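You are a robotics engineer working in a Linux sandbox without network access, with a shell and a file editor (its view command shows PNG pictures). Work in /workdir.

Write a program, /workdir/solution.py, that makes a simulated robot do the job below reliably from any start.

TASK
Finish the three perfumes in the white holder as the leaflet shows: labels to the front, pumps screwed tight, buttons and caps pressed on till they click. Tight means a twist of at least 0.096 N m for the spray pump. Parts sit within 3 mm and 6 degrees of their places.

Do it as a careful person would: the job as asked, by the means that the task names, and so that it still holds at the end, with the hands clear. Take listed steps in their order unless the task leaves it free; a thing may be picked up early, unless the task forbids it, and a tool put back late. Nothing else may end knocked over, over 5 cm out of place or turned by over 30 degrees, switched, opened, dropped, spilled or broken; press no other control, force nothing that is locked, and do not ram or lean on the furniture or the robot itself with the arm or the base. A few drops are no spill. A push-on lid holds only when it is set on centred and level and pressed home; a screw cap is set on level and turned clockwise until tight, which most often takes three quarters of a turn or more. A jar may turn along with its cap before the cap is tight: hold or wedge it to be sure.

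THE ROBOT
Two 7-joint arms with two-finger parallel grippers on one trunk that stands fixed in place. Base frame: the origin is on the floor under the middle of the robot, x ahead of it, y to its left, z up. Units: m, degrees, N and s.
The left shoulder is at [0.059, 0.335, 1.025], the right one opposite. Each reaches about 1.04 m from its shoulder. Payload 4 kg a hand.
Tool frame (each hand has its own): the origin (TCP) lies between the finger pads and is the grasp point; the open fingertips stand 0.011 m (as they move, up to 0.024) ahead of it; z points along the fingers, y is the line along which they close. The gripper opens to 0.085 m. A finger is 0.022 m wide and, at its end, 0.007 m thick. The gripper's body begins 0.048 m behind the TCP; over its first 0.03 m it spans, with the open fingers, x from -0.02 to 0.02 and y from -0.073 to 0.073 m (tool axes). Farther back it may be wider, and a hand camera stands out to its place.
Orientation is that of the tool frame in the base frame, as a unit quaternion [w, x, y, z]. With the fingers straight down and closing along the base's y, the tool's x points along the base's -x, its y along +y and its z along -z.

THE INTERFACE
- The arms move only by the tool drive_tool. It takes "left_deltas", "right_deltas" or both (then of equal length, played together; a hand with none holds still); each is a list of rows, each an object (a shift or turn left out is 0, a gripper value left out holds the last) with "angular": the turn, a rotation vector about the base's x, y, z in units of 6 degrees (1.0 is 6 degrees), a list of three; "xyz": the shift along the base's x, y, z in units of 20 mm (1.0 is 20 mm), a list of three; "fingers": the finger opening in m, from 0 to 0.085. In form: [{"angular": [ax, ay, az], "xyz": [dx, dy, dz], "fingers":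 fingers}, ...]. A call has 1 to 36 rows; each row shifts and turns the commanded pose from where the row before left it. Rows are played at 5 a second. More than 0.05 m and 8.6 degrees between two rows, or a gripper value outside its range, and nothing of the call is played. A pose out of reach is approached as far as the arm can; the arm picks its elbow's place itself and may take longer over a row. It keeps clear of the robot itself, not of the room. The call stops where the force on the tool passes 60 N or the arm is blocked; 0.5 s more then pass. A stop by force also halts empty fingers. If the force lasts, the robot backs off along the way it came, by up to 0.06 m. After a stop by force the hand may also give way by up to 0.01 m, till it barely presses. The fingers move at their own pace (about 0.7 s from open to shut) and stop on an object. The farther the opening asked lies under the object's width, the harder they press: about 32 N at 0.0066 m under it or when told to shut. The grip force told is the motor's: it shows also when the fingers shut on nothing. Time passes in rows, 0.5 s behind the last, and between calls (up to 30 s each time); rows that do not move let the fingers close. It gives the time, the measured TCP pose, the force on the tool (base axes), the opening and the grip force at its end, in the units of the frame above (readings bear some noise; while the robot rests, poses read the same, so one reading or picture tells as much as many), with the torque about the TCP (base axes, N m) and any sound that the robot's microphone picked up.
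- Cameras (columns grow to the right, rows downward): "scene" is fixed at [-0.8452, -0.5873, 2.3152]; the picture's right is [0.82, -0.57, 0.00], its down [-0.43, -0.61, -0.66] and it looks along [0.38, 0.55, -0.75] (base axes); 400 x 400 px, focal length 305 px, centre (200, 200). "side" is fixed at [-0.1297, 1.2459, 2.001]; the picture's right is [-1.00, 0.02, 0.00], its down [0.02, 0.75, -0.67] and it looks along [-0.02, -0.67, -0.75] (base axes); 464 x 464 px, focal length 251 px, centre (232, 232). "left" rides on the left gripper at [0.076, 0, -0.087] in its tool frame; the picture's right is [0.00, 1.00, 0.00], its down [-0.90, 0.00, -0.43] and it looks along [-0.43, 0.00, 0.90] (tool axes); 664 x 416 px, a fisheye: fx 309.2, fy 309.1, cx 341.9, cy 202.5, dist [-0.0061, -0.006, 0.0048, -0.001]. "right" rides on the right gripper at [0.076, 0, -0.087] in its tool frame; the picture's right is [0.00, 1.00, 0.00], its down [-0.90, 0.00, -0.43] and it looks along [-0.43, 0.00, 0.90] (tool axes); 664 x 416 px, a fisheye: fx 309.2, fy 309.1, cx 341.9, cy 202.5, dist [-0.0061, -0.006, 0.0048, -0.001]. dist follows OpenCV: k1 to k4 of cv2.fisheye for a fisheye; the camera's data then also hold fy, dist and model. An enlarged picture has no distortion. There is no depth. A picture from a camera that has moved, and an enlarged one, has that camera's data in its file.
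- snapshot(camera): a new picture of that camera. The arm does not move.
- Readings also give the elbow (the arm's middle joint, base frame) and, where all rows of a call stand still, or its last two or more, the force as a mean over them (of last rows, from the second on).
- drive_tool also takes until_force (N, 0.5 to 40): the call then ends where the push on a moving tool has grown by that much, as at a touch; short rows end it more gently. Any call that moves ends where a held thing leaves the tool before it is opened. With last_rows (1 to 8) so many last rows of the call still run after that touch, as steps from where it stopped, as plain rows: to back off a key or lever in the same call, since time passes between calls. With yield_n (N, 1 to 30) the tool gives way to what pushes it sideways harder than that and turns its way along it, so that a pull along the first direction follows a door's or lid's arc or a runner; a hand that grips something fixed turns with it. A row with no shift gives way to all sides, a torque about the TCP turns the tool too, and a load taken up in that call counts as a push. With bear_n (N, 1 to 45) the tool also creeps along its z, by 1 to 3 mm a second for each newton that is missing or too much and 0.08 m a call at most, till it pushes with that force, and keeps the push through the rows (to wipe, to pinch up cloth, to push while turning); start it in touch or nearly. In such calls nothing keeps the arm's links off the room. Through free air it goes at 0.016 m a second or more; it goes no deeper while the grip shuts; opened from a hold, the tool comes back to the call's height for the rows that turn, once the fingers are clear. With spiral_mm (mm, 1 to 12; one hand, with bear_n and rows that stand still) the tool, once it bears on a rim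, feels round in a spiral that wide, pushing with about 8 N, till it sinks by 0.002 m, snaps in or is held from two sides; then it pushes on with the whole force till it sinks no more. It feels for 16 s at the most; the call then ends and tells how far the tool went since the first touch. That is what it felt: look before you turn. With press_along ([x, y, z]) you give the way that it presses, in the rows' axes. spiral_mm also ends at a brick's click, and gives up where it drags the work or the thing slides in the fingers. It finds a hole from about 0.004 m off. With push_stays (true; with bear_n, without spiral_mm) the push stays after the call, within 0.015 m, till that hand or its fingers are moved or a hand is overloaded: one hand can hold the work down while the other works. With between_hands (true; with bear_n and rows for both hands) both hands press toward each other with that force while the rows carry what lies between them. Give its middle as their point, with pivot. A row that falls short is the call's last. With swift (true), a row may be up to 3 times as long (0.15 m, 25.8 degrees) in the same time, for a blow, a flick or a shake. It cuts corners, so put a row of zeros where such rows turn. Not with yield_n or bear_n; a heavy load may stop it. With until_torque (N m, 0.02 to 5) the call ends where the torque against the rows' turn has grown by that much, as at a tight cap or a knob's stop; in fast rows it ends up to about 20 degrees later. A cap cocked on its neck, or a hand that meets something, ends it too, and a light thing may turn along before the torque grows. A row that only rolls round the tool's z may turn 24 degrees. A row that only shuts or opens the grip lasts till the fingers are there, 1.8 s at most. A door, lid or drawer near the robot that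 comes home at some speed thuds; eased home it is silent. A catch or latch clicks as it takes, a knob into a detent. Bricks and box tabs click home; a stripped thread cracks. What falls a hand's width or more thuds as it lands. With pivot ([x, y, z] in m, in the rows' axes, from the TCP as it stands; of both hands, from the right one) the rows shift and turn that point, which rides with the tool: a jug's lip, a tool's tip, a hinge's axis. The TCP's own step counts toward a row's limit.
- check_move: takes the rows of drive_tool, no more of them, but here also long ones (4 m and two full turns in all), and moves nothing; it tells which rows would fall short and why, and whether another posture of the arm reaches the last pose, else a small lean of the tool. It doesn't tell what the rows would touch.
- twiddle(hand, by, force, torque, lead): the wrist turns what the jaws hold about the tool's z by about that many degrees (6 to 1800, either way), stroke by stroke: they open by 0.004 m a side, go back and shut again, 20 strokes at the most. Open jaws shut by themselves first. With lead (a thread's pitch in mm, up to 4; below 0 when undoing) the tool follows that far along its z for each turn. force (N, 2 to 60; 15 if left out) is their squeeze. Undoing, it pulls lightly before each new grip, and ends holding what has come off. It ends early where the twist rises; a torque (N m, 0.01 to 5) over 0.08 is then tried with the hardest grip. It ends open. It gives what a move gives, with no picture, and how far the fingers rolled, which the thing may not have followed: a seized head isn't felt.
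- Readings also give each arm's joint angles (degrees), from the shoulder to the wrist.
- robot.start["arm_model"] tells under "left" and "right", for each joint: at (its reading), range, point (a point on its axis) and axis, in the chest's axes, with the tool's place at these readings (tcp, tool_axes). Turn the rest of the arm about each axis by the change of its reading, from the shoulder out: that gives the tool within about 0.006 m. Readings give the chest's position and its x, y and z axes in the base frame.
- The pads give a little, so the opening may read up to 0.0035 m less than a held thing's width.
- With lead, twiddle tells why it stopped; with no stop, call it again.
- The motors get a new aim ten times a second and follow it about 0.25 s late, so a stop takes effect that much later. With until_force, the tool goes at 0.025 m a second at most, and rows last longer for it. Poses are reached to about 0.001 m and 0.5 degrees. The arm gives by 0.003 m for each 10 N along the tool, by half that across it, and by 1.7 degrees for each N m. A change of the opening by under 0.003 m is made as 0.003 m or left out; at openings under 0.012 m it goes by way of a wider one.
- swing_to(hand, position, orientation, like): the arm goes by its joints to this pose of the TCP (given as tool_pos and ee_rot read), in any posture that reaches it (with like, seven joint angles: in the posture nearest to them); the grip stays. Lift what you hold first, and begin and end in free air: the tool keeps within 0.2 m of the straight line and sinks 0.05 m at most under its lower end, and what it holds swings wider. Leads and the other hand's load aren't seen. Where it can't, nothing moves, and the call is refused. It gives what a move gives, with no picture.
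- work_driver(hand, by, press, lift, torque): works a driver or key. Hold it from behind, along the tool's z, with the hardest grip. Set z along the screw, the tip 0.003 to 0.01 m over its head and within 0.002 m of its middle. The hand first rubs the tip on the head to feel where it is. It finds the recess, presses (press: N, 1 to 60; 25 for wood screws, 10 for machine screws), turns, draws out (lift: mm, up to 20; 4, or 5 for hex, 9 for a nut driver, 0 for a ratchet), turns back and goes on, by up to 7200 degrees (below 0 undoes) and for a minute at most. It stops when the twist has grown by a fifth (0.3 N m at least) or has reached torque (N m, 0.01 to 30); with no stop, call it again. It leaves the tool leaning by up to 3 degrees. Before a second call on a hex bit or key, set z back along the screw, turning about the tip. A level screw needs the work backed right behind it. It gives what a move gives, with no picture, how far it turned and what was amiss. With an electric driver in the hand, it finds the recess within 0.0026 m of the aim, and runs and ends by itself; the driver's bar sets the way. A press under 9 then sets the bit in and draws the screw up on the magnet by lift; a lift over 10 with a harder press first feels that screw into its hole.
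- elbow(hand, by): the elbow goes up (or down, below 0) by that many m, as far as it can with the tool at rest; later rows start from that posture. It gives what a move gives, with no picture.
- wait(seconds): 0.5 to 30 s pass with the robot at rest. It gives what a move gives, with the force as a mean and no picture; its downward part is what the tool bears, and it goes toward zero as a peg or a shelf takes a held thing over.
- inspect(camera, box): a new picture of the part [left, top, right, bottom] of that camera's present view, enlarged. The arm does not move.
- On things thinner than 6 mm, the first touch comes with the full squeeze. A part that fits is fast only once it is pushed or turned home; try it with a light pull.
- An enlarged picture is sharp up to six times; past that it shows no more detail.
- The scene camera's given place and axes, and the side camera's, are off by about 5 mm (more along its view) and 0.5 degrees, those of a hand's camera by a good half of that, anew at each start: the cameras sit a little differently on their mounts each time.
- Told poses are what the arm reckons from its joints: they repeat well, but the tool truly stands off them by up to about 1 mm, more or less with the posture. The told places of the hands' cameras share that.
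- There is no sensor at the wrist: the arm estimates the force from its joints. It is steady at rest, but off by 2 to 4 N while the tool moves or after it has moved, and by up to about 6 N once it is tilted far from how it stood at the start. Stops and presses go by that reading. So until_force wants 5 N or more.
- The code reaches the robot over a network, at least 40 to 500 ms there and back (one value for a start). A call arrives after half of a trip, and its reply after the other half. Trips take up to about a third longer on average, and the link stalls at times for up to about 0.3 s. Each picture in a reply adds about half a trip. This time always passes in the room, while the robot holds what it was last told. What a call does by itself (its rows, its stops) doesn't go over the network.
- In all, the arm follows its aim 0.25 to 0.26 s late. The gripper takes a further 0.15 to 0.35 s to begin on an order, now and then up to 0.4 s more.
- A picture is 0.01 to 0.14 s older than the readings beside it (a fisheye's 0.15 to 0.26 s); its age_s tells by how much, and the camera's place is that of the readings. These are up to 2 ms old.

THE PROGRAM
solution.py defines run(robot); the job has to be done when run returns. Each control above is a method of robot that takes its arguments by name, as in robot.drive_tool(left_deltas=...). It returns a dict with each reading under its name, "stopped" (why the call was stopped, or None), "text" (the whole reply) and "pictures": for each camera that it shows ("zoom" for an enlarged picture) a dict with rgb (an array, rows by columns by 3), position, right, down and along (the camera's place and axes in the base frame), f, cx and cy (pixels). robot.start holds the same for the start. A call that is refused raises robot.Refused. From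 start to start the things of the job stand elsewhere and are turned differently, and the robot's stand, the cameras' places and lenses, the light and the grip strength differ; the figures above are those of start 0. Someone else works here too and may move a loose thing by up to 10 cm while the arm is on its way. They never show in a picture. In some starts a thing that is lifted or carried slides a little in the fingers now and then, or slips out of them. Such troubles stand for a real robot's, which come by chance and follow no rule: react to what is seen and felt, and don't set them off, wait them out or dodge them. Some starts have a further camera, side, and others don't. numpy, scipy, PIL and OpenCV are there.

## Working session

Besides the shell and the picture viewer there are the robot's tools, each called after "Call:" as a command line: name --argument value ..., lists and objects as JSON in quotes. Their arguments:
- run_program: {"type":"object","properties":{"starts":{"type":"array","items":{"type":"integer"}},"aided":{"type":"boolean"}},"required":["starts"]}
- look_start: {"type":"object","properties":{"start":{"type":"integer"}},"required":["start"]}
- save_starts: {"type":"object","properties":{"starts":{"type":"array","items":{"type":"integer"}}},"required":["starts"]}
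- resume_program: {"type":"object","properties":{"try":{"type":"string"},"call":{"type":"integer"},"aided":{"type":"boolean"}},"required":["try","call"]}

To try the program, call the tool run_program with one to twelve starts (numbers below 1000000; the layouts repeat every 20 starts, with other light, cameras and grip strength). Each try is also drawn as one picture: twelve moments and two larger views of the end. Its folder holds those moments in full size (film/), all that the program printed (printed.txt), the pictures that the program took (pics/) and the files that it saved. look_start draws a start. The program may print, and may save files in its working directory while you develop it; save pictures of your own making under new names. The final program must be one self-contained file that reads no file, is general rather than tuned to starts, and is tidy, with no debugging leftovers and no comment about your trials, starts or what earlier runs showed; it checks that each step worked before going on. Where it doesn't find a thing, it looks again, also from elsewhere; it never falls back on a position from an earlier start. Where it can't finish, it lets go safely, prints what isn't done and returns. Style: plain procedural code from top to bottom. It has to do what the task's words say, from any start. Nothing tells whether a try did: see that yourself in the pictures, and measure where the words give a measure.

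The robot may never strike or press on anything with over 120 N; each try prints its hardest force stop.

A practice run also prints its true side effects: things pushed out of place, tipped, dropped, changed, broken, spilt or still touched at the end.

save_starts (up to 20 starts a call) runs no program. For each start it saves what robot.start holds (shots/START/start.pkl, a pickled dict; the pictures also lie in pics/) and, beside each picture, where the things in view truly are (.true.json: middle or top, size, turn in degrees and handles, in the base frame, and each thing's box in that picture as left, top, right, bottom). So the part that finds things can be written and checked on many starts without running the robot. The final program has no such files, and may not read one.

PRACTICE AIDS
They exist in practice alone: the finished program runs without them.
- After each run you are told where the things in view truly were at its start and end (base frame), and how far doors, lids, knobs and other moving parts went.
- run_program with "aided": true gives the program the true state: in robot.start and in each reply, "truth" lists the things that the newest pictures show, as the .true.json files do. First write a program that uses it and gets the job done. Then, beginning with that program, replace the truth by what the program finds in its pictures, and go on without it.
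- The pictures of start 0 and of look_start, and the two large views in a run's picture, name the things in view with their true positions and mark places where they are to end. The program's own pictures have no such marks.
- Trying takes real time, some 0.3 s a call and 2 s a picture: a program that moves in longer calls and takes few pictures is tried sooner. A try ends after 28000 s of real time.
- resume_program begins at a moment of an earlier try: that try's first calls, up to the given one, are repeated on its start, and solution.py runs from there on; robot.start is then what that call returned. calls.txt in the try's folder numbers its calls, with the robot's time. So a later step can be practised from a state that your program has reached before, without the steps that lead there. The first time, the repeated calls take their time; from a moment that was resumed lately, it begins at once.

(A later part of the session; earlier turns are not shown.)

Call:
run_program --starts '[20,21,22,23,24,25,26,27,28,29,30,31]'

```text
start 20: the program crashed; ended at 715 s after 417 calls; force stops 0; side effects: pf button2 is still touched; picture: runs/025_start20/film.png
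truly, at the start (base frame, m): square bottle middle [0.781, 0.209, 0.78], turned -178.0 degrees; square bottle middle [0.613, 0.537, 0.78], turned -172.0 degrees; square bottle middle [0.611, 0.6, 0.78], turned 16.0 degrees; spray pump middle [0.539, -0.155, 0.787], turned -94.0 degrees; spray button middle [0.545, 0.279, 0.748], turned -57.0 degrees; tall overcap middle [0.668, -0.116, 0.756], turned 134.0 degrees; spray pump middle [0.579, 0.067, 0.757], turned -81.0 degrees; spray button middle [0.569, 0.166, 0.748], turned -61.0 degrees; tall overcap middle [0.683, 0.026, 0.756], turned 174.0 degrees; spray pump middle [0.543, -0.097, 0.787], turned -94.0 degrees; spray button middle [0.616, 0.24, 0.746], turned 130.0 degrees; tall overcap middle [0.745, -0.093, 0.756], turned -113.0 degrees; pump rest middle [0.543, -0.097, 0.77], turned -94.0 degrees
truly, at the end (base frame, m): square bottle middle [0.685, 0.31, 0.788], turned -88.0 degrees; square bottle middle [0.685, 0.23, 0.788], turned -89.0 degrees; square bottle middle [0.685, 0.15, 0.788], turned -90.0 degrees; spray pump middle [0.685, 0.31, 0.802], turned -43.0 degrees; spray button middle [0.545, 0.279, 0.748], turned -57.0 degrees; tall overcap middle [0.668, -0.116, 0.756], turned 134.0 degrees; spray pump middle [0.685, 0.23, 0.803], turned -161.0 degrees; spray button middle [0.569, 0.166, 0.748], turned -61.0 degrees; tall overcap middle [0.683, 0.026, 0.756], turned 174.0 degrees; spray pump middle [0.685, 0.15, 0.802], turned -60.0 degrees; spray button middle [0.684, 0.149, 0.872], turned 164.0 degrees; tall overcap middle [0.745, -0.093, 0.756], turned -113.0 degrees; leaflet middle [0.963, 0.181, 0.873], turned -91.0 degrees; pump rest middle [0.543, -0.097, 0.77], turned -94.0 degrees
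purple button: it does not go into its place
Traceback (most recent call last):
  File "solution.py", line 1534, in do_step
    fit(key)
    ~~~^^^^^
  File "solution.py", line 1494, in fit
    put_in_place(hand, key, opening, T)
    ~~~~~~~~~~~~^^^^^^^^^^^^^^^^^^^^^^^
  File "solution.py", line 1439, in put_in_place
    raise Trouble('it does not go into its place')
<run_path>.Trouble: it does not go into its place

During handling of the above exception, another exception occurred:

Traceback (most recent call last):
  File "solution.py", line 1555, in run
    do_step(kind)
    ~~~~~~~^^^^^^
  File "solution.py", line 1540, in do_step
    recover()
    ~~~~~~~^^
  File "solution.py", line 1508, in recover
    put_aside(hand)
    ~~~~~~~~~^^^^^^
  File "solution.py", line 1344, in put_aside
    places = free_places(key, tool(hand)[:3, 3]) + [S['origin']] * (S['origin'][2, 3] < TABLE + 0.05)
                                                   ~~~~~~~~~~~~~~^~~~~~~~~~~~~~~~~~~~~~~~~~~~~~~~~~~~
TypeError: can't multiply sequence by non-int of type 'numpy.bool'

start 21: the program ran to its end; ended at 864 s after 567 calls; force stops 0; side effects: none; picture: runs/025_start21/film.png
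truly, at the start (base frame, m): square bottle middle [0.594, 0.376, 0.78], turned 89.0 degrees; square bottle middle [0.656, 0.229, 0.78], turned -69.0 degrees; square bottle middle [0.665, 0.315, 0.78], turned 93.0 degrees; spray pump middle [0.586, -0.343, 0.787], turned -104.0 degrees; spray button middle [0.636, -0.116, 0.746], turned -5.0 degrees; tall overcap middle [0.754, -0.147, 0.756], turned -142.0 degrees; spray pump middle [0.636, -0.166, 0.758], turned -43.0 degrees; spray button middle [0.57, -0.09, 0.746], turned 136.0 degrees; tall overcap middle [0.515, -0.326, 0.756], turned 110.0 degrees; spray pump middle [0.599, -0.287, 0.787], turned -104.0 degrees; spray button middle [0.577, 0.127, 0.748], turned -68.0 degrees; tall overcap middle [0.768, 0.1, 0.756], turned -11.0 degrees; pump rest middle [0.599, -0.287, 0.77], turned -104.0 degrees
truly, at the end (base frame, m): square bottle middle [0.685, 0.11, 0.788], turned -89.0 degrees; square bottle middle [0.685, 0.03, 0.788], turned -90.0 degrees; square bottle middle [0.685, -0.051, 0.788], turned -89.0 degrees; spray pump middle [0.685, 0.11, 0.802], turned -58.0 degrees; spray button middle [0.685, 0.11, 0.845], turned -166.0 degrees; tall overcap middle [0.685, 0.11, 0.84], turned -151.0 degrees; spray pump middle [0.685, 0.03, 0.806], turned -174.0 degrees; spray button middle [0.57, -0.09, 0.746], turned 136.0 degrees; tall overcap middle [0.515, -0.326, 0.756], turned 110.0 degrees; spray pump middle [0.685, -0.051, 0.802], turned -73.0 degrees; spray button middle [0.685, -0.051, 0.845], turned -83.0 degrees; tall overcap middle [0.685, -0.051, 0.84], turned 147.0 degrees; pressure gauge middle [0.605, 0.515, 0.766], turned -90.0 degrees; gauge rest middle [0.605, 0.515, 0.748], turned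 -90.0 degrees; inlet frame middle [0.565, 0.65, 0.746], turned -90.0 degrees; inlet frame middle [0.655, 0.65, 0.746], turned -90.0 degrees
green pump: no hand can take it from above
green pump: no hand can take it from above
green pump: no hand can take it from above
green pump: no hand can take it from above
green pump: no hand can take it from above
green pump: no hand can take it from above
green pump: no hand can take it from above
green pump: no hand can take it from above
not done: the pump of the green perfume
not done: the button of the green perfume
not done: the cap of the green perfume

start 22: the program ran to its end; ended at 1142 s after 721 calls; force stops 0; side effects: none; picture: runs/025_start22/film.png
truly, at the start (base frame, m): square bottle middle [0.749, -0.01, 0.78], turned -27.0 degrees; square bottle middle [0.767, 0.228, 0.78], turned -146.0 degrees; square bottle middle [0.625, 0.101, 0.78], turned 157.0 degrees; spray pump middle [0.556, -0.469, 0.787], turned -85.0 degrees; spray button middle [0.619, -0.065, 0.748], turned -61.0 degrees; tall overcap middle [0.723, -0.275, 0.756], turned -152.0 degrees; spray pump middle [0.547, -0.212, 0.757], turned -130.0 degrees; spray button middle [0.531, -0.128, 0.746], turned -128.0 degrees; tall overcap middle [0.722, -0.404, 0.756], turned -61.0 degrees; spray pump middle [0.582, -0.279, 0.758], turned -59.0 degrees; spray button middle [0.566, -0.015, 0.748], turned -66.0 degrees; tall overcap middle [0.809, -0.12, 0.756], turned 58.0 degrees; pump rest middle [0.55, -0.411, 0.77], turned -85.0 degrees
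truly, at the end (base frame, m): square bottle middle [0.685, 0.01, 0.788], turned -89.0 degrees; square bottle middle [0.685, -0.07, 0.788], turned -89.0 degrees; square bottle middle [0.684, -0.15, 0.788], turned -90.0 degrees; spray pump middle [0.685, 0.01, 0.806], turned -46.0 degrees; spray button middle [0.619, -0.065, 0.748], turned -61.0 degrees; tall overcap middle [0.723, -0.275, 0.756], turned -152.0 degrees; spray pump middle [0.685, -0.07, 0.802], turned -164.0 degrees; spray button middle [0.685, -0.07, 0.845], turned 150.0 degrees; tall overcap middle [0.685, -0.07, 0.84], turned 179.0 degrees; spray pump middle [0.684, -0.15, 0.802], turned -152.0 degrees; spray button middle [0.684, -0.15, 0.845], turned -80.0 degrees; tall overcap middle [0.684, -0.15, 0.84], turned -161.0 degrees; pump rest middle [0.55, -0.411, 0.77], turned -85.0 degrees; inlet frame middle [0.565, 0.55, 0.746], turned -90.0 degrees; pressure gauge middle [0.605, 0.415, 0.766], turned -90.0 degrees; gauge rest middle [0.605, 0.415, 0.748], turned -90.0 degrees
pink pump: no hand can take it from above
pink pump: no hand can take it from above
pink pump: no hand can take it from above
pink pump: no hand can take it from above
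pink pump: no hand can take it from above
pink pump: no hand can take it from above
pink pump: no hand can take it from above
pink pump: no hand can take it from above
green cap: the fingers met something on the way down
green cap: it is no longer there
not done: the pump of the pink perfume
not done: the button of the pink perfume
not done: the cap of the pink perfume

start 23: the program crashed; ended at 906 s after 555 calls; force stops 0; side effects: pf button1 is still touched; picture: runs/025_start23/film.png
truly, at the start (base frame, m): square bottle middle [0.696, 0.337, 0.78], turned 88.0 degrees; square bottle middle [0.546, 0.304, 0.78], turned -63.0 degrees; square bottle middle [0.617, 0.282, 0.78], turned 119.0 degrees; spray pump middle [0.597, -0.247, 0.787], turned -112.0 degrees; spray button middle [0.592, 0.129, 0.748], turned -84.0 degrees; tall overcap middle [0.731, -0.198, 0.756], turned 82.0 degrees; spray pump middle [0.58, -0.068, 0.757], turned -69.0 degrees; spray button middle [0.664, -0.061, 0.746], turned -61.0 degrees; tall overcap middle [0.519, -0.276, 0.756], turned 146.0 degrees; spray pump middle [0.618, -0.193, 0.787], turned -112.0 degrees; spray button middle [0.558, 0.192, 0.746], turned 80.0 degrees; tall overcap middle [0.603, 0.012, 0.756], turned -169.0 degrees; pump rest middle [0.618, -0.193, 0.77], turned -112.0 degrees
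truly, at the end (base frame, m): square bottle middle [0.685, 0.209, 0.788], turned -88.0 degrees; square bottle middle [0.685, 0.13, 0.788], turned -90.0 degrees; square bottle middle [0.685, 0.05, 0.788], turned -89.0 degrees; spray pump middle [0.685, 0.209, 0.802], turned -74.0 degrees; spray button middle [0.685, 0.209, 0.845], turned -70.0 degrees; tall overcap middle [0.731, -0.198, 0.756], turned 82.0 degrees; spray pump middle [0.685, 0.13, 0.802], turned -165.0 degrees; spray button middle [0.681, 0.126, 0.877], turned -132.0 degrees; tall overcap middle [0.519, -0.276, 0.756], turned 146.0 degrees; spray pump middle [0.685, 0.05, 0.802], turned -105.0 degrees; spray button middle [0.685, 0.05, 0.845], turned 152.0 degrees; tall overcap middle [0.603, 0.012, 0.756], turned -169.0 degrees; leaflet middle [0.944, 0.05, 0.873], turned -85.0 degrees; pressure gauge middle [0.605, 0.615, 0.766], turned -90.0 degrees; pump rest middle [0.618, -0.193, 0.77], turned -112.0 degrees; gauge rest middle [0.605, 0.615, 0.748], turned -90.0 degrees
green button: it does not go into its place
Traceback (most recent call last):
  File "solution.py", line 1534, in do_step
    fit(key)
    ~~~^^^^^
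  File "solution.py", line 1494, in fit
    put_in_place(hand, key, opening, T)
    ~~~~~~~~~~~~^^^^^^^^^^^^^^^^^^^^^^^
  File "solution.py", line 1439, in put_in_place
    raise Trouble('it does not go into its place')
<run_path>.Trouble: it does not go into its place

During handling of the above exception, another exception occurred:

Traceback (most recent call last):
  File "solution.py", line 1555, in run
    do_step(kind)
    ~~~~~~~^^^^^^
  File "solution.py", line 1540, in do_step
    recover()
    ~~~~~~~^^
  File "solution.py", line 1508, in recover
    put_aside(hand)
    ~~~~~~~~~^^^^^^
  File "solution.py", line 1344, in put_aside
    places = free_places(key, tool(hand)[:3, 3]) + [S['origin']] * (S['origin'][2, 3] < TABLE + 0.05)
                                                   ~~~~~~~~~~~~~~^~~~~~~~~~~~~~~~~~~~~~~~~~~~~~~~~~~~
TypeError: can't multiply sequence by non-int of type 'numpy.bool'

start 24: the program ran to its end; ended at 852 s after 482 calls; force stops 0; side effects: none; picture: runs/025_start24/film.png
truly, at the start (base frame, m): square bottle middle [0.519, 0.209, 0.78], turned 19.0 degrees; square bottle middle [0.686, 0.263, 0.78], turned -63.0 degrees; square bottle middle [0.816, 0.166, 0.78], turned 60.0 degrees; spray pump middle [0.725, -0.356, 0.758], turned 49.0 degrees; spray button middle [0.569, -0.046, 0.746], turned -95.0 degrees; tall overcap middle [0.669, -0.385, 0.756], turned -35.0 degrees; spray pump middle [0.649, -0.219, 0.787], turned -64.0 degrees; spray button middle [0.532, -0.107, 0.746], turned 81.0 degrees; tall overcap middle [0.534, -0.237, 0.756], turned 43.0 degrees; spray pump middle [0.674, -0.272, 0.787], turned -64.0 degrees; spray button middle [0.563, 0.034, 0.746], turned -87.0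 degrees; tall overcap middle [0.748, -0.135, 0.756], turned -54.0 degrees; pump rest middle [0.674, -0.272, 0.77], turned -64.0 degrees
truly, at the end (base frame, m): square bottle middle [0.685, 0.059, 0.788], turned -89.0 degrees; square bottle middle [0.686, -0.02, 0.788], turned -90.0 degrees; square bottle middle [0.685, -0.1, 0.788], turned -89.0 degrees; spray pump middle [0.716, -0.367, 0.759], turned 105.0 degrees; spray button middle [0.569, -0.046, 0.746], turned -95.0 degrees; tall overcap middle [0.672, -0.387, 0.755], turned -35.0 degrees; spray pump middle [0.686, -0.02, 0.806], turned -45.0 degrees; spray button middle [0.532, -0.107, 0.746], turned 81.0 degrees; tall overcap middle [0.534, -0.237, 0.756], turned 43.0 degrees; spray pump middle [0.685, -0.1, 0.802], turned -59.0 degrees; spray button middle [0.685, -0.1, 0.845], turned 148.0 degrees; tall overcap middle [0.685, -0.1, 0.84], turned 180.0 degrees; pressure gauge middle [0.605, 0.465, 0.766], turned -90.0 degrees; inlet frame middle [0.565, 0.6, 0.746], turned -90.0 degrees; gauge rest middle [0.605, 0.465, 0.748], turned -90.0 degrees; inlet frame middle [0.655, 0.6, 0.746], turned -90.0 degrees
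green pump: no hand can take it from above
pink pump: the fingers did not close on it
green pump: no hand can take it from above
pink pump: no hand can take it where it is
green pump: no hand can take it from above
pink pump: no hand can take it where it is
green pump: no hand can take it from above
pink pump: no hand can take it where it is
green pump: no hand can take it from above
pink pump: no hand can take it where it is
green pump: no hand can take it from above
pink pump: no hand can take it where it is
green pump: no hand can take it from above
pink pump: no hand can take it where it is
green pump: no hand can take it from above
pink pump: no hand can take it where it is
not done: the pump of the pink perfume
not done: the pump of the green perfume
not done: the button of the pink perfume
not done: the button of the green perfume
not done: the cap of the pink perfume
not done: the cap of the green perfume

start 25: the program ran to its end; ended at 985 s after 644 calls; force stops 0; side effects: none; picture: runs/025_start25/film.png
truly, at the start (base frame, m): square bottle middle [0.854, 0.312, 0.78], turned 103.0 degrees; square bottle middle [0.66, 0.291, 0.78], turned -148.0 degrees; square bottle middle [0.524, 0.247, 0.78], turned 124.0 degrees; spray pump middle [0.609, -0.321, 0.757], turned -135.0 degrees; spray button middle [0.61, 0.197, 0.748], turned -68.0 degrees; tall overcap middle [0.711, -0.19, 0.756], turned -121.0 degrees; spray pump middle [0.56, -0.097, 0.758], turned -153.0 degrees; spray button middle [0.594, 0.061, 0.748], turned -58.0 degrees; tall overcap middle [0.635, -0.167, 0.756], turned -109.0 degrees; spray pump middle [0.568, -0.194, 0.787], turned -87.0 degrees; spray button middle [0.536, 0.057, 0.746], turned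 71.0 degrees; tall overcap middle [0.546, -0.036, 0.756], turned -163.0 degrees; pump rest middle [0.568, -0.194, 0.77], turned -87.0 degrees
truly, at the end (base frame, m): square bottle middle [0.685, 0.16, 0.788], turned -89.0 degrees; square bottle middle [0.685, 0.08, 0.788], turned -89.0 degrees; square bottle middle [0.685, -0.001, 0.788], turned -90.0 degrees; spray pump middle [0.685, 0.16, 0.802], turned -177.0 degrees; spray button middle [0.685, 0.16, 0.845], turned -83.0 degrees; tall overcap middle [0.685, 0.16, 0.84], turned 75.0 degrees; spray pump middle [0.685, 0.08, 0.802], turned -174.0 degrees; spray button middle [0.685, 0.08, 0.845], turned -43.0 degrees; tall overcap middle [0.685, 0.08, 0.84], turned -154.0 degrees; spray pump middle [0.685, -0.001, 0.806], turned -75.0 degrees; spray button middle [0.536, 0.057, 0.746], turned 71.0 degrees; tall overcap middle [0.546, -0.036, 0.756], turned -163.0 degrees; pressure gauge middle [0.605, 0.565, 0.766], turned -90.0 degrees; gauge rest middle [0.605, 0.565, 0.748], turned -90.0 degrees; inlet frame middle [0.565, 0.7, 0.746], turned -90.0 degrees; inlet frame middle [0.655, 0.7, 0.746], turned -90.0 degrees
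purple pump: no hand can take it from above
purple pump: no hand can take it from above
purple pump: no hand can take it from above
purple pump: no hand can take it from above
purple pump: no hand can take it from above
purple pump: no hand can take it from above
purple pump: no hand can take it from above
purple pump: no hand can take it from above
pink cap: it is no longer there
not done: the pump of the purple perfume
not done: the button of the purple perfume
not done: the cap of the purple perfume

start 26: the program crashed; ended at 778 s after 493 calls; force stops 0; side effects: pf button2 is still touched; picture: runs/025_start26/film.png
truly, at the start (base frame, m): square bottle middle [0.748, 0.225, 0.78], turned 44.0 degrees; square bottle middle [0.597, 0.259, 0.78], turned -19.0 degrees; square bottle middle [0.577, 0.059, 0.78], turned -162.0 degrees; spray pump middle [0.554, -0.403, 0.787], turned -95.0 degrees; spray button middle [0.516, -0.034, 0.748], turned -104.0 degrees; tall overcap middle [0.649, -0.321, 0.756], turned -5.0 degrees; spray pump middle [0.589, -0.185, 0.757], turned -137.0 degrees; spray button middle [0.541, -0.072, 0.748], turned -92.0 degrees; tall overcap middle [0.726, -0.348, 0.756], turned -18.0 degrees; spray pump middle [0.56, -0.345, 0.787], turned -95.0 degrees; spray button middle [0.674, 0.204, 0.746], turned -78.0 degrees; tall overcap middle [0.691, -0.218, 0.756], turned -139.0 degrees; pump rest middle [0.56, -0.345, 0.77], turned -95.0 degrees
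truly, at the end (base frame, m): square bottle middle [0.685, 0.06, 0.788], turned -88.0 degrees; square bottle middle [0.684, -0.02, 0.788], turned -90.0 degrees; square bottle middle [0.685, -0.101, 0.788], turned -90.0 degrees; spray pump middle [0.685, 0.06, 0.802], turned -57.0 degrees; spray button middle [0.516, -0.034, 0.748], turned -104.0 degrees; tall overcap middle [0.649, -0.321, 0.756], turned -5.0 degrees; spray pump middle [0.684, -0.02, 0.806], turned -165.0 degrees; spray button middle [0.541, -0.072, 0.748], turned -92.0 degrees; tall overcap middle [0.726, -0.348, 0.756], turned -18.0 degrees; spray pump middle [0.685, -0.101, 0.802], turned -75.0 degrees; spray button middle [0.683, -0.101, 0.873], turned 163.0 degrees; tall overcap middle [0.691, -0.218, 0.756], turned -139.0 degrees; leaflet middle [0.942, -0.092, 0.873], turned -80.0 degrees; pump rest middle [0.56, -0.345, 0.77], turned -95.0 degrees
green pump: the fingers did not close on it
green pump: the fingers did not close on it
green pump: no hand can take it from above
green pump: no hand can take it from above
green pump: no hand can take it from above
green pump: no hand can take it from above
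green pump: no hand can take it from above
green pump: no hand can take it from above
purple button: it does not go into its place
Traceback (most recent call last):
  File "solution.py", line 1534, in do_step
    fit(key)
    ~~~^^^^^
  File "solution.py", line 1494, in fit
    put_in_place(hand, key, opening, T)
    ~~~~~~~~~~~~^^^^^^^^^^^^^^^^^^^^^^^
  File "solution.py", line 1439, in put_in_place
    raise Trouble('it does not go into its place')
<run_path>.Trouble: it does not go into its place

During handling of the above exception, another exception occurred:

Traceback (most recent call last):
  File "solution.py", line 1555, in run
    do_step(kind)
    ~~~~~~~^^^^^^
  File "solution.py", line 1540, in do_step
    recover()
    ~~~~~~~^^
  File "solution.py", line 1508, in recover
    put_aside(hand)
    ~~~~~~~~~^^^^^^
  File "solution.py", line 1344, in put_aside
    places = free_places(key, tool(hand)[:3, 3]) + [S['origin']] * (S['origin'][2, 3] < TABLE + 0.05)
                                                   ~~~~~~~~~~~~~~^~~~~~~~~~~~~~~~~~~~~~~~~~~~~~~~~~~~
TypeError: can't multiply sequence by non-int of type 'numpy.bool'

start 27: the program ran to its end; ended at 912 s after 501 calls; force stops 0; side effects: none; picture: runs/025_start27/film.png
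truly, at the start (base frame, m): square bottle middle [0.779, 0.298, 0.78], turned 178.0 degrees; square bottle middle [0.718, 0.228, 0.78], turned -17.0 degrees; square bottle middle [0.544, 0.146, 0.78], turned -79.0 degrees; spray pump middle [0.658, -0.327, 0.787], turned -87.0 degrees; spray button middle [0.544, 0.091, 0.746], turned 179.0 degrees; tall overcap middle [0.604, -0.104, 0.756], turned 113.0 degrees; spray pump middle [0.554, -0.217, 0.758], turned 170.0 degrees; spray button middle [0.52, 0.049, 0.746], turned 52.0 degrees; tall overcap middle [0.757, -0.339, 0.756], turned 127.0 degrees; spray pump middle [0.654, -0.269, 0.787], turned -87.0 degrees; spray button middle [0.586, 0.024, 0.746], turned -27.0 degrees; tall overcap middle [0.744, -0.19, 0.756], turned 37.0 degrees; pump rest middle [0.654, -0.269, 0.77], turned -87.0 degrees; leaflet middle [0.933, 0.092, 0.873], turned -93.0 degrees
truly, at the end (base frame, m): square bottle middle [0.685, 0.11, 0.788], turned -89.0 degrees; square bottle middle [0.685, 0.029, 0.788], turned -90.0 degrees; square bottle middle [0.684, -0.05, 0.788], turned -90.0 degrees; spray pump middle [0.685, 0.11, 0.802], turned -58.0 degrees; spray button middle [0.685, 0.11, 0.845], turned -154.0 degrees; tall overcap middle [0.685, 0.11, 0.84], turned -166.0 degrees; spray pump middle [0.685, 0.029, 0.806], turned -178.0 degrees; spray button middle [0.52, 0.049, 0.746], turned 52.0 degrees; tall overcap middle [0.757, -0.339, 0.756], turned 127.0 degrees; spray pump middle [0.684, -0.05, 0.802], turned -60.0 degrees; spray button middle [0.684, -0.05, 0.845], turned 166.0 degrees; tall overcap middle [0.684, -0.05, 0.84], turned -155.0 degrees; pressure gauge middle [0.605, 0.515, 0.766], turned -90.0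 degrees; gauge rest middle [0.605, 0.515, 0.748], turned -90.0 degrees; inlet frame middle [0.565, 0.65, 0.746], turned -90.0 degrees; inlet frame middle [0.655, 0.65, 0.746], turned -90.0 degrees
green pump: no hand can take it from above
green pump: no hand can take it from above
green pump: no hand can take it from above
green pump: no hand can take it from above
green pump: no hand can take it from above
green pump: no hand can take it from above
green pump: no hand can take it from above
green pump: no hand can take it from above
not done: the pump of the green perfume
not done: the button of the green perfume
not done: the cap of the green perfume

start 28: the program ran to its end; ended at 1099 s after 547 calls; force stops 0; side effects: none; picture: runs/025_start28/film.png
truly, at the start (base frame, m): square bottle middle [0.634, 0.322, 0.78], turned 36.0 degrees; square bottle middle [0.764, 0.147, 0.78], turned 118.0 degrees; square bottle middle [0.698, 0.439, 0.78], turned -97.0 degrees; spray pump middle [0.547, -0.272, 0.787], turned -96.0 degrees; spray button middle [0.562, 0.101, 0.746], turned 100.0 degrees; tall overcap middle [0.755, -0.205, 0.756], turned -127.0 degrees; spray pump middle [0.616, 0.05, 0.758], turned -63.0 degrees; spray button middle [0.543, 0.038, 0.746], turned -98.0 degrees; tall overcap middle [0.625, -0.031, 0.756], turned -28.0 degrees; spray pump middle [0.553, -0.214, 0.787], turned -96.0 degrees; spray button middle [0.596, 0.196, 0.746], turned 39.0 degrees; tall overcap middle [0.51, 0.09, 0.756], turned -120.0 degrees; pump rest middle [0.553, -0.214, 0.77], turned -96.0 degrees
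truly, at the end (base frame, m): square bottle middle [0.685, 0.21, 0.788], turned -88.0 degrees; square bottle middle [0.684, 0.13, 0.788], turned -90.0 degrees; square bottle middle [0.685, 0.05, 0.788], turned -89.0 degrees; spray pump middle [0.685, 0.21, 0.802], turned -58.0 degrees; spray button middle [0.685, 0.21, 0.845], turned 164.0 degrees; tall overcap middle [0.685, 0.21, 0.84], turned -170.0 degrees; spray pump middle [0.684, 0.13, 0.802], turned 151.0 degrees; spray button middle [0.684, 0.13, 0.845], turned 161.0 degrees; tall overcap middle [0.684, 0.13, 0.84], turned -165.0 degrees; spray pump middle [0.685, 0.05, 0.802], turned -74.0 degrees; spray button middle [0.685, 0.05, 0.845], turned 149.0 degrees; tall overcap middle [0.685, 0.05, 0.84], turned 156.0 degrees; pressure gauge middle [0.605, 0.615, 0.766], turned -90.0 degrees; gauge rest middle [0.605, 0.615, 0.748], turned -90.0 degrees; inlet frame middle [0.565, 0.75, 0.746], turned -90.0 degrees; pump rest middle [0.553, -0.214, 0.77], turned -97.0 degrees

start 29: the program crashed; ended at 852 s after 491 calls; force stops 0; side effects: pf button2 is still touched; picture: runs/025_start29/film.png
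truly, at the start (base frame, m): square bottle middle [0.65, 0.378, 0.78], turned 139.0 degrees; square bottle middle [0.751, 0.238, 0.78], turned 16.0 degrees; square bottle middle [0.711, 0.301, 0.78], turned -35.0 degrees; spray pump middle [0.586, -0.392, 0.757], turned -16.0 degrees; spray button middle [0.522, 0.048, 0.746], turned 93.0 degrees; tall overcap middle [0.72, -0.288, 0.756], turned 8.0 degrees; spray pump middle [0.554, -0.109, 0.758], turned 158.0 degrees; spray button middle [0.612, -0.039, 0.748], turned -93.0 degrees; tall overcap middle [0.509, -0.368, 0.756], turned -173.0 degrees; spray pump middle [0.589, -0.277, 0.787], turned -95.0 degrees; spray button middle [0.632, 0.221, 0.746], turned -155.0 degrees; tall overcap middle [0.652, -0.124, 0.756], turned -59.0 degrees; pump rest middle [0.589, -0.277, 0.77], turned -95.0 degrees
truly, at the end (base frame, m): square bottle middle [0.685, 0.11, 0.788], turned -88.0 degrees; square bottle middle [0.685, 0.029, 0.788], turned -91.0 degrees; square bottle middle [0.685, -0.05, 0.788], turned -90.0 degrees; spray button middle [0.522, 0.048, 0.746], turned 93.0 degrees; tall overcap middle [0.72, -0.288, 0.756], turned 8.0 degrees; spray pump middle [0.685, 0.029, 0.806], turned -179.0 degrees; spray button middle [0.612, -0.039, 0.748], turned -93.0 degrees; tall overcap middle [0.509, -0.368, 0.756], turned -173.0 degrees; spray pump middle [0.685, -0.05, 0.802], turned -75.0 degrees; spray button middle [0.683, -0.05, 0.873], turned 149.0 degrees; tall overcap middle [0.652, -0.124, 0.756], turned -59.0 degrees; pump rest middle [0.589, -0.277, 0.77], turned -95.0 degrees; leaflet middle [0.975, 0.011, 0.873], turned -105.0 degrees
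green pump: the fingers did not close on it
green pump: no hand can take it from above
green pump: no hand can take it from above
green pump: no hand can take it from above
green pump: no hand can take it from above
green pump: no hand can take it from above
green pump: no hand can take it from above
green pump: no hand can take it from above
purple button: it does not go into its place
Traceback (most recent call last):
  File "solution.py", line 1534, in do_step
    fit(key)
    ~~~^^^^^
  File "solution.py", line 1494, in fit
    put_in_place(hand, key, opening, T)
    ~~~~~~~~~~~~^^^^^^^^^^^^^^^^^^^^^^^
  File "solution.py", line 1439, in put_in_place
    raise Trouble('it does not go into its place')
<run_path>.Trouble: it does not go into its place

During handling of the above exception, another exception occurred:

Traceback (most recent call last):
  File "solution.py", line 1555, in run
    do_step(kind)
    ~~~~~~~^^^^^^
  File "solution.py", line 1540, in do_step
    recover()
    ~~~~~~~^^
  File "solution.py", line 1508, in recover
    put_aside(hand)
    ~~~~~~~~~^^^^^^
  File "solution.py", line 1344, in put_aside
    places = free_places(key, tool(hand)[:3, 3]) + [S['origin']] * (S['origin'][2, 3] < TABLE + 0.05)
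                                                   ~~~~~~~~~~~~~~^~~~~~~~~~~~~~~~~~~~~~~~~~~~~~~~~~~~
TypeError: can't multiply sequence by non-int of type 'numpy.bool'

start 30: the program crashed; ended at 197 s after 133 calls; force stops 0; side effects: pf bottle0 is still touched; picture: runs/025_start30/film.png
truly, at the start (base frame, m): square bottle middle [0.653, 0.209, 0.78], turned 143.0 degrees; square bottle middle [0.555, 0.146, 0.78], turned 30.0 degrees; square bottle middle [0.768, 0.198, 0.78], turned -52.0 degrees; spray pump middle [0.584, -0.42, 0.787], turned -87.0 degrees; spray button middle [0.569, -0.142, 0.748], turned -127.0 degrees; tall overcap middle [0.697, -0.339, 0.756], turned 30.0 degrees; spray pump middle [0.549, -0.27, 0.758], turned 161.0 degrees; spray button middle [0.547, -0.206, 0.746], turned 99.0 degrees; tall overcap middle [0.519, -0.418, 0.756], turned -3.0 degrees; spray pump middle [0.581, -0.362, 0.787], turned -87.0 degrees; spray button middle [0.533, -0.032, 0.748], turned -64.0 degrees; tall overcap middle [0.653, -0.424, 0.756], turned 64.0 degrees; pump rest middle [0.581, -0.362, 0.77], turned -87.0 degrees
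truly, at the end (base frame, m): square bottle middle [0.665, 0.062, 0.818], turned -90.0 degrees; square bottle middle [0.686, -0.019, 0.788], turned -90.0 degrees; square bottle middle [0.685, -0.1, 0.788], turned -90.0 degrees; spray pump middle [0.584, -0.42, 0.787], turned -87.0 degrees; spray button middle [0.569, -0.142, 0.748], turned -127.0 degrees; tall overcap middle [0.697, -0.339, 0.756], turned 30.0 degrees; spray pump middle [0.549, -0.27, 0.758], turned 161.0 degrees; spray button middle [0.547, -0.206, 0.746], turned 99.0 degrees; tall overcap middle [0.519, -0.418, 0.756], turned -3.0 degrees; spray pump middle [0.581, -0.362, 0.787], turned -87.0 degrees; spray button middle [0.533, -0.032, 0.748], turned -64.0 degrees; tall overcap middle [0.653, -0.424, 0.756], turned 64.0 degrees; leaflet middle [0.956, -0.026, 0.873], turned -88.0 degrees; pump rest middle [0.581, -0.362, 0.77], turned -87.0 degrees; pressure gauge middle [0.605, 0.465, 0.766], turned -90.0 degrees; gauge rest middle [0.605, 0.465, 0.748], turned -90.0 degrees
pink bottle: it slipped out
Traceback (most recent call last):
  File "solution.py", line 1534, in do_step
    fit(key)
    ~~~^^^^^
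  File "solution.py", line 1494, in fit
    put_in_place(hand, key, opening, T)
    ~~~~~~~~~~~~^^^^^^^^^^^^^^^^^^^^^^^
  File "solution.py", line 1428, in put_in_place
    V = line_up(hand, key, T)
  File "solution.py", line 1374, in line_up
    raise Trouble('it slipped out')
<run_path>.Trouble: it slipped out

During handling of the above exception, another exception occurred:

Traceback (most recent call last):
  File "solution.py", line 1555, in run
    do_step(kind)
    ~~~~~~~^^^^^^
  File "solution.py", line 1540, in do_step
    recover()
    ~~~~~~~^^
  File "solution.py", line 1508, in recover
    put_aside(hand)
    ~~~~~~~~~^^^^^^
  File "solution.py", line 1344, in put_aside
    places = free_places(key, tool(hand)[:3, 3]) + [S['origin']] * (S['origin'][2, 3] < TABLE + 0.05)
                                                   ~~~~~~~~~~~~~~^~~~~~~~~~~~~~~~~~~~~~~~~~~~~~~~~~~~
TypeError: can't multiply sequence by non-int of type 'numpy.bool'

start 31: the program ran to its end; ended at 1122 s after 616 calls; force stops 0; side effects: none; picture: runs/025_start31/film.png
truly, at the start (base frame, m): square bottle middle [0.52, 0.249, 0.78], turned -85.0 degrees; square bottle middle [0.581, 0.095, 0.78], turned -3.0 degrees; square bottle middle [0.59, 0.523, 0.78], turned 129.0 degrees; spray pump middle [0.665, -0.211, 0.757], turned -63.0 degrees; spray button middle [0.526, 0.193, 0.746], turned -130.0 degrees; tall overcap middle [0.766, 0.046, 0.756], turned 44.0 degrees; spray pump middle [0.574, -0.008, 0.757], turned -67.0 degrees; spray button middle [0.57, 0.274, 0.748], turned -94.0 degrees; tall overcap middle [0.775, 0.241, 0.756], turned 2.0 degrees; spray pump middle [0.658, -0.082, 0.787], turned -90.0 degrees; spray button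 middle [0.587, 0.228, 0.746], turned 175.0 degrees; tall overcap middle [0.542, -0.072, 0.756], turned -164.0 degrees; pump rest middle [0.658, -0.082, 0.77], turned -90.0 degrees
truly, at the end (base frame, m): square bottle middle [0.685, 0.31, 0.788], turned -89.0 degrees; square bottle middle [0.685, 0.23, 0.788], turned -89.0 degrees; square bottle middle [0.685, 0.149, 0.788], turned -90.0 degrees; spray pump middle [0.685, 0.31, 0.802], turned -162.0 degrees; spray button middle [0.685, 0.31, 0.845], turned 179.0 degrees; tall overcap middle [0.685, 0.31, 0.84], turned 173.0 degrees; spray pump middle [0.685, 0.23, 0.802], turned -164.0 degrees; spray button middle [0.685, 0.23, 0.845], turned -97.0 degrees; tall overcap middle [0.685, 0.23, 0.84], turned -177.0 degrees; spray pump middle [0.685, 0.149, 0.802], turned -74.0 degrees; spray button middle [0.685, 0.149, 0.845], turned 153.0 degrees; tall overcap middle [0.685, 0.149, 0.84], turned 166.0 degrees; pressure gauge middle [0.605, 0.715, 0.766], turned -90.0 degrees; gauge rest middle [0.605, 0.715, 0.748], turned -90.0 degrees
```

```bash
cd /workdir; cat > ov.sh <<'E'
#!/bin/bash
# one line per checkpoint
for r in "$@"; do echo "== $r"; python hl.py $r 1 40 | awk '/^CHECK/{printf "\n%s %s %s %d:",$2,$3,$4,$5} /^insert/{printf " ins(%s%s%s%s)",$3,$4,$5,($6?"*":"")} /^plan/{if($NF=="True")printf " p(%.1f %s %s)",$4,substr($5,1,1),substr($6,1,1)} /^TROUBLE/{$1="";$2="";$3="";printf " T:%s",$0}' | tr -d "'(),[]" | cut -c1-210; done
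E
chmod +x ov.sh; cat hl.py; ./ov.sh runs/025_start2{0,1,2,3}
```

```text
# high-level log: hl.py RUN cp_from cp_to [m]   (m: with moves)
import sys,re
run=sys.argv[1]; a,b=int(sys.argv[2]),int(sys.argv[3]); moves=len(sys.argv)>4
cp=0; z=''; nchk=0
for l in open(f'/workdir/runs/{run}/log.txt'):
    if l.startswith('CHECKPOINT'): cp=int(l.split()[1])
    if not a<=cp<=b: continue
    l=re.sub(r"np.float64|[][,'()]",'',l); l=re.sub(r' +',' ',l).strip()
    if l.startswith('zoom'): z=l.split()[1]; continue
    if l.startswith(('check ','refused')): nchk+=1; continue
    if l[:2] in('l ','r '):
        l=l.replace('; the commanded pose is now the measured one','').replace('stopped in ','')
        if not moves and not re.search('row |heard|torque',l): continue
        l=re.sub(r' err .*? F',' F',l); l=re.sub(r' M .*? w ',' w ',l)
    if l.startswith('examine'): l=re.sub(r'\{.*','',l)
    if l.startswith(('sight','examine','in hand')): l='#'+z+' '+l
    if nchk: l=f'[{nchk} short] '+l; nchk=0
    print(l[:190])
== runs/025_start20
== runs/025_start21
== runs/025_start22
== runs/025_start23Traceback (most recent call last):
  File "/workdir/hl.py", line 5, in <module>
    for l in open(f'/workdir/runs/{run}/log.txt'):
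             ~~~~^^^^^^^^^^^^^^^^^^^^^^^^^^^^^^^^
FileNotFoundError: [Errno 2] No such file or directory: '/workdir/runs/runs/025_start20/log.txt'
Traceback (most recent call last):
  File "/workdir/hl.py", line 5, in <module>
    for l in open(f'/workdir/runs/{run}/log.txt'):
             ~~~~^^^^^^^^^^^^^^^^^^^^^^^^^^^^^^^^
FileNotFoundError: [Errno 2] No such file or directory: '/workdir/runs/runs/025_start21/log.txt'
Traceback (most recent call last):
  File "/workdir/hl.py", line 5, in <module>
    for l in open(f'/workdir/runs/{run}/log.txt'):
             ~~~~^^^^^^^^^^^^^^^^^^^^^^^^^^^^^^^^
FileNotFoundError: [Errno 2] No such file or directory: '/workdir/runs/runs/025_start22/log.txt'
Traceback (most recent call last):
  File "/workdir/hl.py", line 5, in <module>
    for l in open(f'/workdir/runs/{run}/log.txt'):
             ~~~~^^^^^^^^^^^^^^^^^^^^^^^^^^^^^^^^
FileNotFoundError: [Errno 2] No such file or directory: '/workdir/runs/runs/025_start23/log.txt'
```

```bash
cd /workdir && python hl.py runs/025_start21 5 6 m | cut -c1-220 | tail -50
```

```text
Traceback (most recent call last):
  File "/workdir/hl.py", line 5, in <module>
    for l in open(f'/workdir/runs/{run}/log.txt'):
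             ~~~~^^^^^^^^^^^^^^^^^^^^^^^^^^^^^^^^
FileNotFoundError: [Errno 2] No such file or directory: '/workdir/runs/runs/025_start21/log.txt'
```

```bash
cd /workdir && python hl.py 025_start21 5 5 m | cut -c1-220 | tail -32; python hl.py 025_start21 7 7 m | cut -c1-220 | tail -12; ./ov.sh 025_start2{0,1,2,3}
```

```text
r 415.2 0.6672 -0.1763 0.8218 -6.9 -14.6 5.8 F -0.9 1.4 -2.3 w 0.0329 J 0 70 -40 36 26 90 -28 ;
r 416.5 0.6663 -0.1762 0.8207 -6.9 -14.6 5.8 F -1.2 0.5 -2.7 w 0.0329 J 0 70 -40 37 26 90 -28 ;
#51 sight green pump 0.6492 -0.1678 0.7547 -0.0 -0.6 -0.1 0.5569 107
r 418.9 0.6677 -0.1728 0.782 -6.9 -14.7 5.8 F -0.1 -0.6 -2.0 w 0.0329 J 0 73 -39 37 26 86 -28 ;
r 419.8 0.6675 -0.1721 0.7748 -6.9 -14.6 5.8 F 1.2 0.4 -1.0 w 0.0329 J 0 73 -39 38 26 85 -28 ;
r 420.6 0.6671 -0.1721 0.7705 -7.4 -14.1 6.1 F 1.2 0.5 -1.1 w 0.0329 J -1 73 -39 40 26 83 -29 ;
r 421.9 0.6668 -0.1722 0.7706 -7.4 -14.1 6.1 F 0.8 0.1 -1.0 w 0.0329 J -1 73 -39 40 26 83 -29 ;
#52 sight green pump 0.6489 -0.1678 0.7544 -0.2 -0.0 -0.2 0.5754 115
r 423.6 0.6668 -0.1722 0.7705 -7.4 -14.1 6.1 F 0.8 0.2 -1.0 w 0.0217 J -1 73 -39 40 26 83 -29 ;
r 424.8 0.6664 -0.1719 0.8082 -7.4 -14.1 6.1 F -0.3 0.9 -0.8 w 0.0217 J 0 70 -39 38 25 87 -29 ;
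r 430.8 0.6649 0.0297 0.9113 0.2 90.5 0.1 F -4.3 0.6 0.2 w 0.0217 J 48 63 -3 100 130 82 -165 ;
r 431.6 0.6646 0.03 0.9057 0.2 90.4 0.1 F -3.5 1.7 -1.3 w 0.0217 J 48 64 -3 99 130 82 -166 ;
r 432.8 0.6646 0.0299 0.9053 0.0 90.3 0.1 F -3.5 1.7 -1.4 w 0.0217 J 48 64 -3 99 130 82 -166 ;
#53 in hand green pump 0.2 -0.3 -0.2 -0.1 0.0 -0.1 0.67 113 0.65 110
#54 sight green bottle 0.6859 0.0297 0.7477 1.1 -0.5 -0.1 0.6144 43
r 434.4 0.666 0.0296 0.9055 0.0 90.4 0.1 F -3.3 1.6 -1.4 w 0.0217 J 48 64 -3 99 130 82 -166 ;
r 435.2 0.6661 0.0297 0.9012 0.2 90.4 0.1 F -3.5 2.5 -1.7 w 0.0217 J 48 65 -3 99 130 82 -166 ;
r 435.9 0.6651 0.0295 0.8972 0.2 90.4 0.1 F -2.9 1.4 -1.8 w 0.0217 J 48 65 -3 99 130 83 -166 ;
miss -0.6 0.1 68.1
r 437.7 0.6658 0.0298 0.8873 -0.3 90.4 0.1 F -2.4 0.1 -0.6 w 0.0217 J 48 67 -3 98 129 83 -166 ;
r 440.1 0.6659 0.0288 0.8465 0.0 90.3 0.1 F -2.1 -0.5 -2.3 w 0.0217 J 48 72 -3 95 131 85 -169 ;
r 441.8 0.666 0.0295 0.8378 0.2 90.4 0.1 F -1.2 -1.1 -1.8 w 0.0217 J 48 73 -3 95 131 85 -169 ;
r 443.4 0.6658 0.0298 0.8332 0.0 90.6 0.1 F -3.2 -1.5 0.5 w 0.0217 J 48 74 -3 94 131 85 -169 ;
insert pump 0.1 0.4 4.1
r 444.5 0.6659 0.0299 0.8311 0.2 90.6 0.1 F -2.0 -0.3 -2.3 w 0.0333 J 48 74 -3 94 131 85 -169 ;
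r 445.9 0.6659 0.0303 0.8806 0.0 90.5 0.1 F -2.2 0.5 -0.5 w 0.0333 J 47 68 -3 97 130 84 -167 ;
r 447.2 0.6659 0.0305 0.8803 0.2 90.6 0.1 F -2.3 0.3 -0.4 w 0.0333 J 47 68 -3 97 130 84 -167 ;
#55 sight green pump 0.6854 0.0301 0.8193 -0.5 0.4 0.0 0.7622 158
r 448.7 0.6666 0.0303 0.9496 0.0 90.5 0.1 F -3.5 0.3 -1.6 w 0.0333 J 48 59 -3 101 129 80 -162 ;
r 454.8 0.4593 -0.5184 1.0498 0.1 0.1 -0.0 F -0.9 0.6 -0.5 w 0.0333 J -50 22 -37 82 13 79 12 ;
TROUBLE green pump no hand can take it from above
l 456.7 0.4604 0.522 1.1021 0.2 -0.1 0.0 F -0.5 0.7 0.4 w 0.0416 J -16 18 14 74 -4 87 29 ;
CHECKPOINT 7 green pump 577.7 cpu 64
#65 sight green pump 0.6863 0.0298 0.8191 0.4 0.1 -0.2 0.721 156
TROUBLE green pump no hand can take it from above
l 580.8 0.685 0.1093 0.9428 -137.2 -0.9 -0.4 F -0.1 -0.3 -0.8 w 0.0325 J 12 57 -26 35 23 89 109 ;
== 025_start20

1 purple bottle 40: p0.1 l T ins0.20.11.6
2 green bottle 102: p0.2 l T ins0.3-0.01.8
3 pink bottle 144: p1.5 l T p1.8 l T p1.8 l T p2.0 l T p2.2 l T p2.5 l T p2.5 l T p2.6 l T p2.8 l T p2.9 l T p3.5 l T p4.4 l T ins0.40.41.5
4 purple pump 194: p0.5 l T ins-0.1-0.33.3
5 green pump 322: p1.9 l T ins0.0-0.13.0
6 pink pump 448: p0.7 l T ins-0.00.12.5
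7 purple button 572: p1.3 l T ins0.4-0.00.7 ins0.10.21.0 ins-0.50.50.5 ins0.5-0.30.8 ins0.3-0.60.6 ins0.1-0.43.6 T:   it does not go into its place
== 025_start21

1 purple bottle 128: p0.8 l T ins0.10.11.5
2 green bottle 180: p0.3 l T ins0.6-0.11.0
3 pink bottle 223: p0.2 l T ins0.20.51.7
4 purple pump 264: p0.9 r T ins-0.2-0.62.1
5 green pump 393: p2.9 r T p2.9 r T p2.9 r T p2.9 r T p2.9 r T p2.9 r T p3.2 r T p3.2 r T ins0.10.44.1 T:   no hand can take it from above
6 pink pump 456: p1.0 l T ins-0.30.22.9
7 green pump 577: T:   no hand can take it from above
8 green pump 580: T:   no hand can take it from above
9 green pump 584: T:   no hand can take it from above
10 green pump 590: T:   no hand can take it from above
11 green pump 596: T:   no hand can take it from above
12 green pump 601: T:   no hand can take it from above
13 green pump 606: T:   no hand can take it from above
14 purple button 612: p0.8 l T ins0.4-0.10.3*
15 pink button 652: p2.3 r F
16 pink button 692: p0.7 r T ins-0.2-0.2-0.5*
17 purple cap 733: p3.9 l T ins-0.1-0.20.8*
18 pink cap 791: p2.1 r T p2.1 r T p2.2 r T p2.2 r T p2.3 r T p2.3 r T p2.3 r T p2.4 r T p2.4 r T p2.5 r T p2.5 r T p2.6 r T ins0.0-0.11.6*
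== 025_start22

1 purple bottle 190: p0.4 r T ins0.1-0.11.6
2 green bottle 241: p0.5 l T ins0.50.41.2
3 pink bottle 300: p0.4 l T ins0.5-0.11.6
4 purple pump 342: p1.4 r T ins0.6-0.43.5
5 green pump 470: p1.6 r T ins0.20.13.4
6 pink pump 592: p0.7 r T ins-0.40.02.6 T:   no hand can take it from above
7 pink pump 655: T:   no hand can take it from above
8 pink pump 668: T:   no hand can take it from above
9 pink pump 681: T:   no hand can take it from above
10 pink pump 693: T:   no hand can take it from above
11 pink pump 706: T:   no hand can take it from above
12 pink pump 719: T:   no hand can take it from above
13 pink pump 731: T:   no hand can take it from above
14 purple button 744: p0.7 r T ins0.80.44.9 ins0.30.20.4*
15 green button 812: p0.9 l T ins0.6-0.46.2 ins0.70.25.2 ins0.4-0.37.0 ins0.7-0.60.6*
16 purple cap 909: p1.5 r T ins0.30.31.4*
17 green cap 965: p1.1 r T T:   the fingers met something on the way down
18 green cap 993: p1.1 r T T:   it is no longer there
19 green cap 1027: p1.0 r T ins0.20.01.0*
== 025_start23

1 purple bottle 41: p0.9 l T ins0.20.93.9
2 green bottle 103: p0.0 l T ins0.60.22.0
3 pink bottle 143: p0.2 l T ins0.4-0.31.8
4 purple pump 187: p0.8 l T ins-0.20.31.9
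5 green pump 316: p3.7 l F
6 pink pump 352: p1.0 l T ins0.7-0.02.9
7 green pump 483: p1.7 r T ins0.1-0.548.2 ins-0.70.52.8
8 purple button 632: p0.7 l T ins0.3-0.5-0.4*
9 green button 675: p2.0 l F
10 pink button 717: p0.5 l T ins0.4-0.00.5*
11 green button 758: p0.8 r T ins-0.80.3-7.6 ins-0.80.8-9.2 ins0.10.2-0.8 ins-0.40.2-7.2 ins0.10.10.0 ins0.3-0.20.0 T:   it does not go into its place
```

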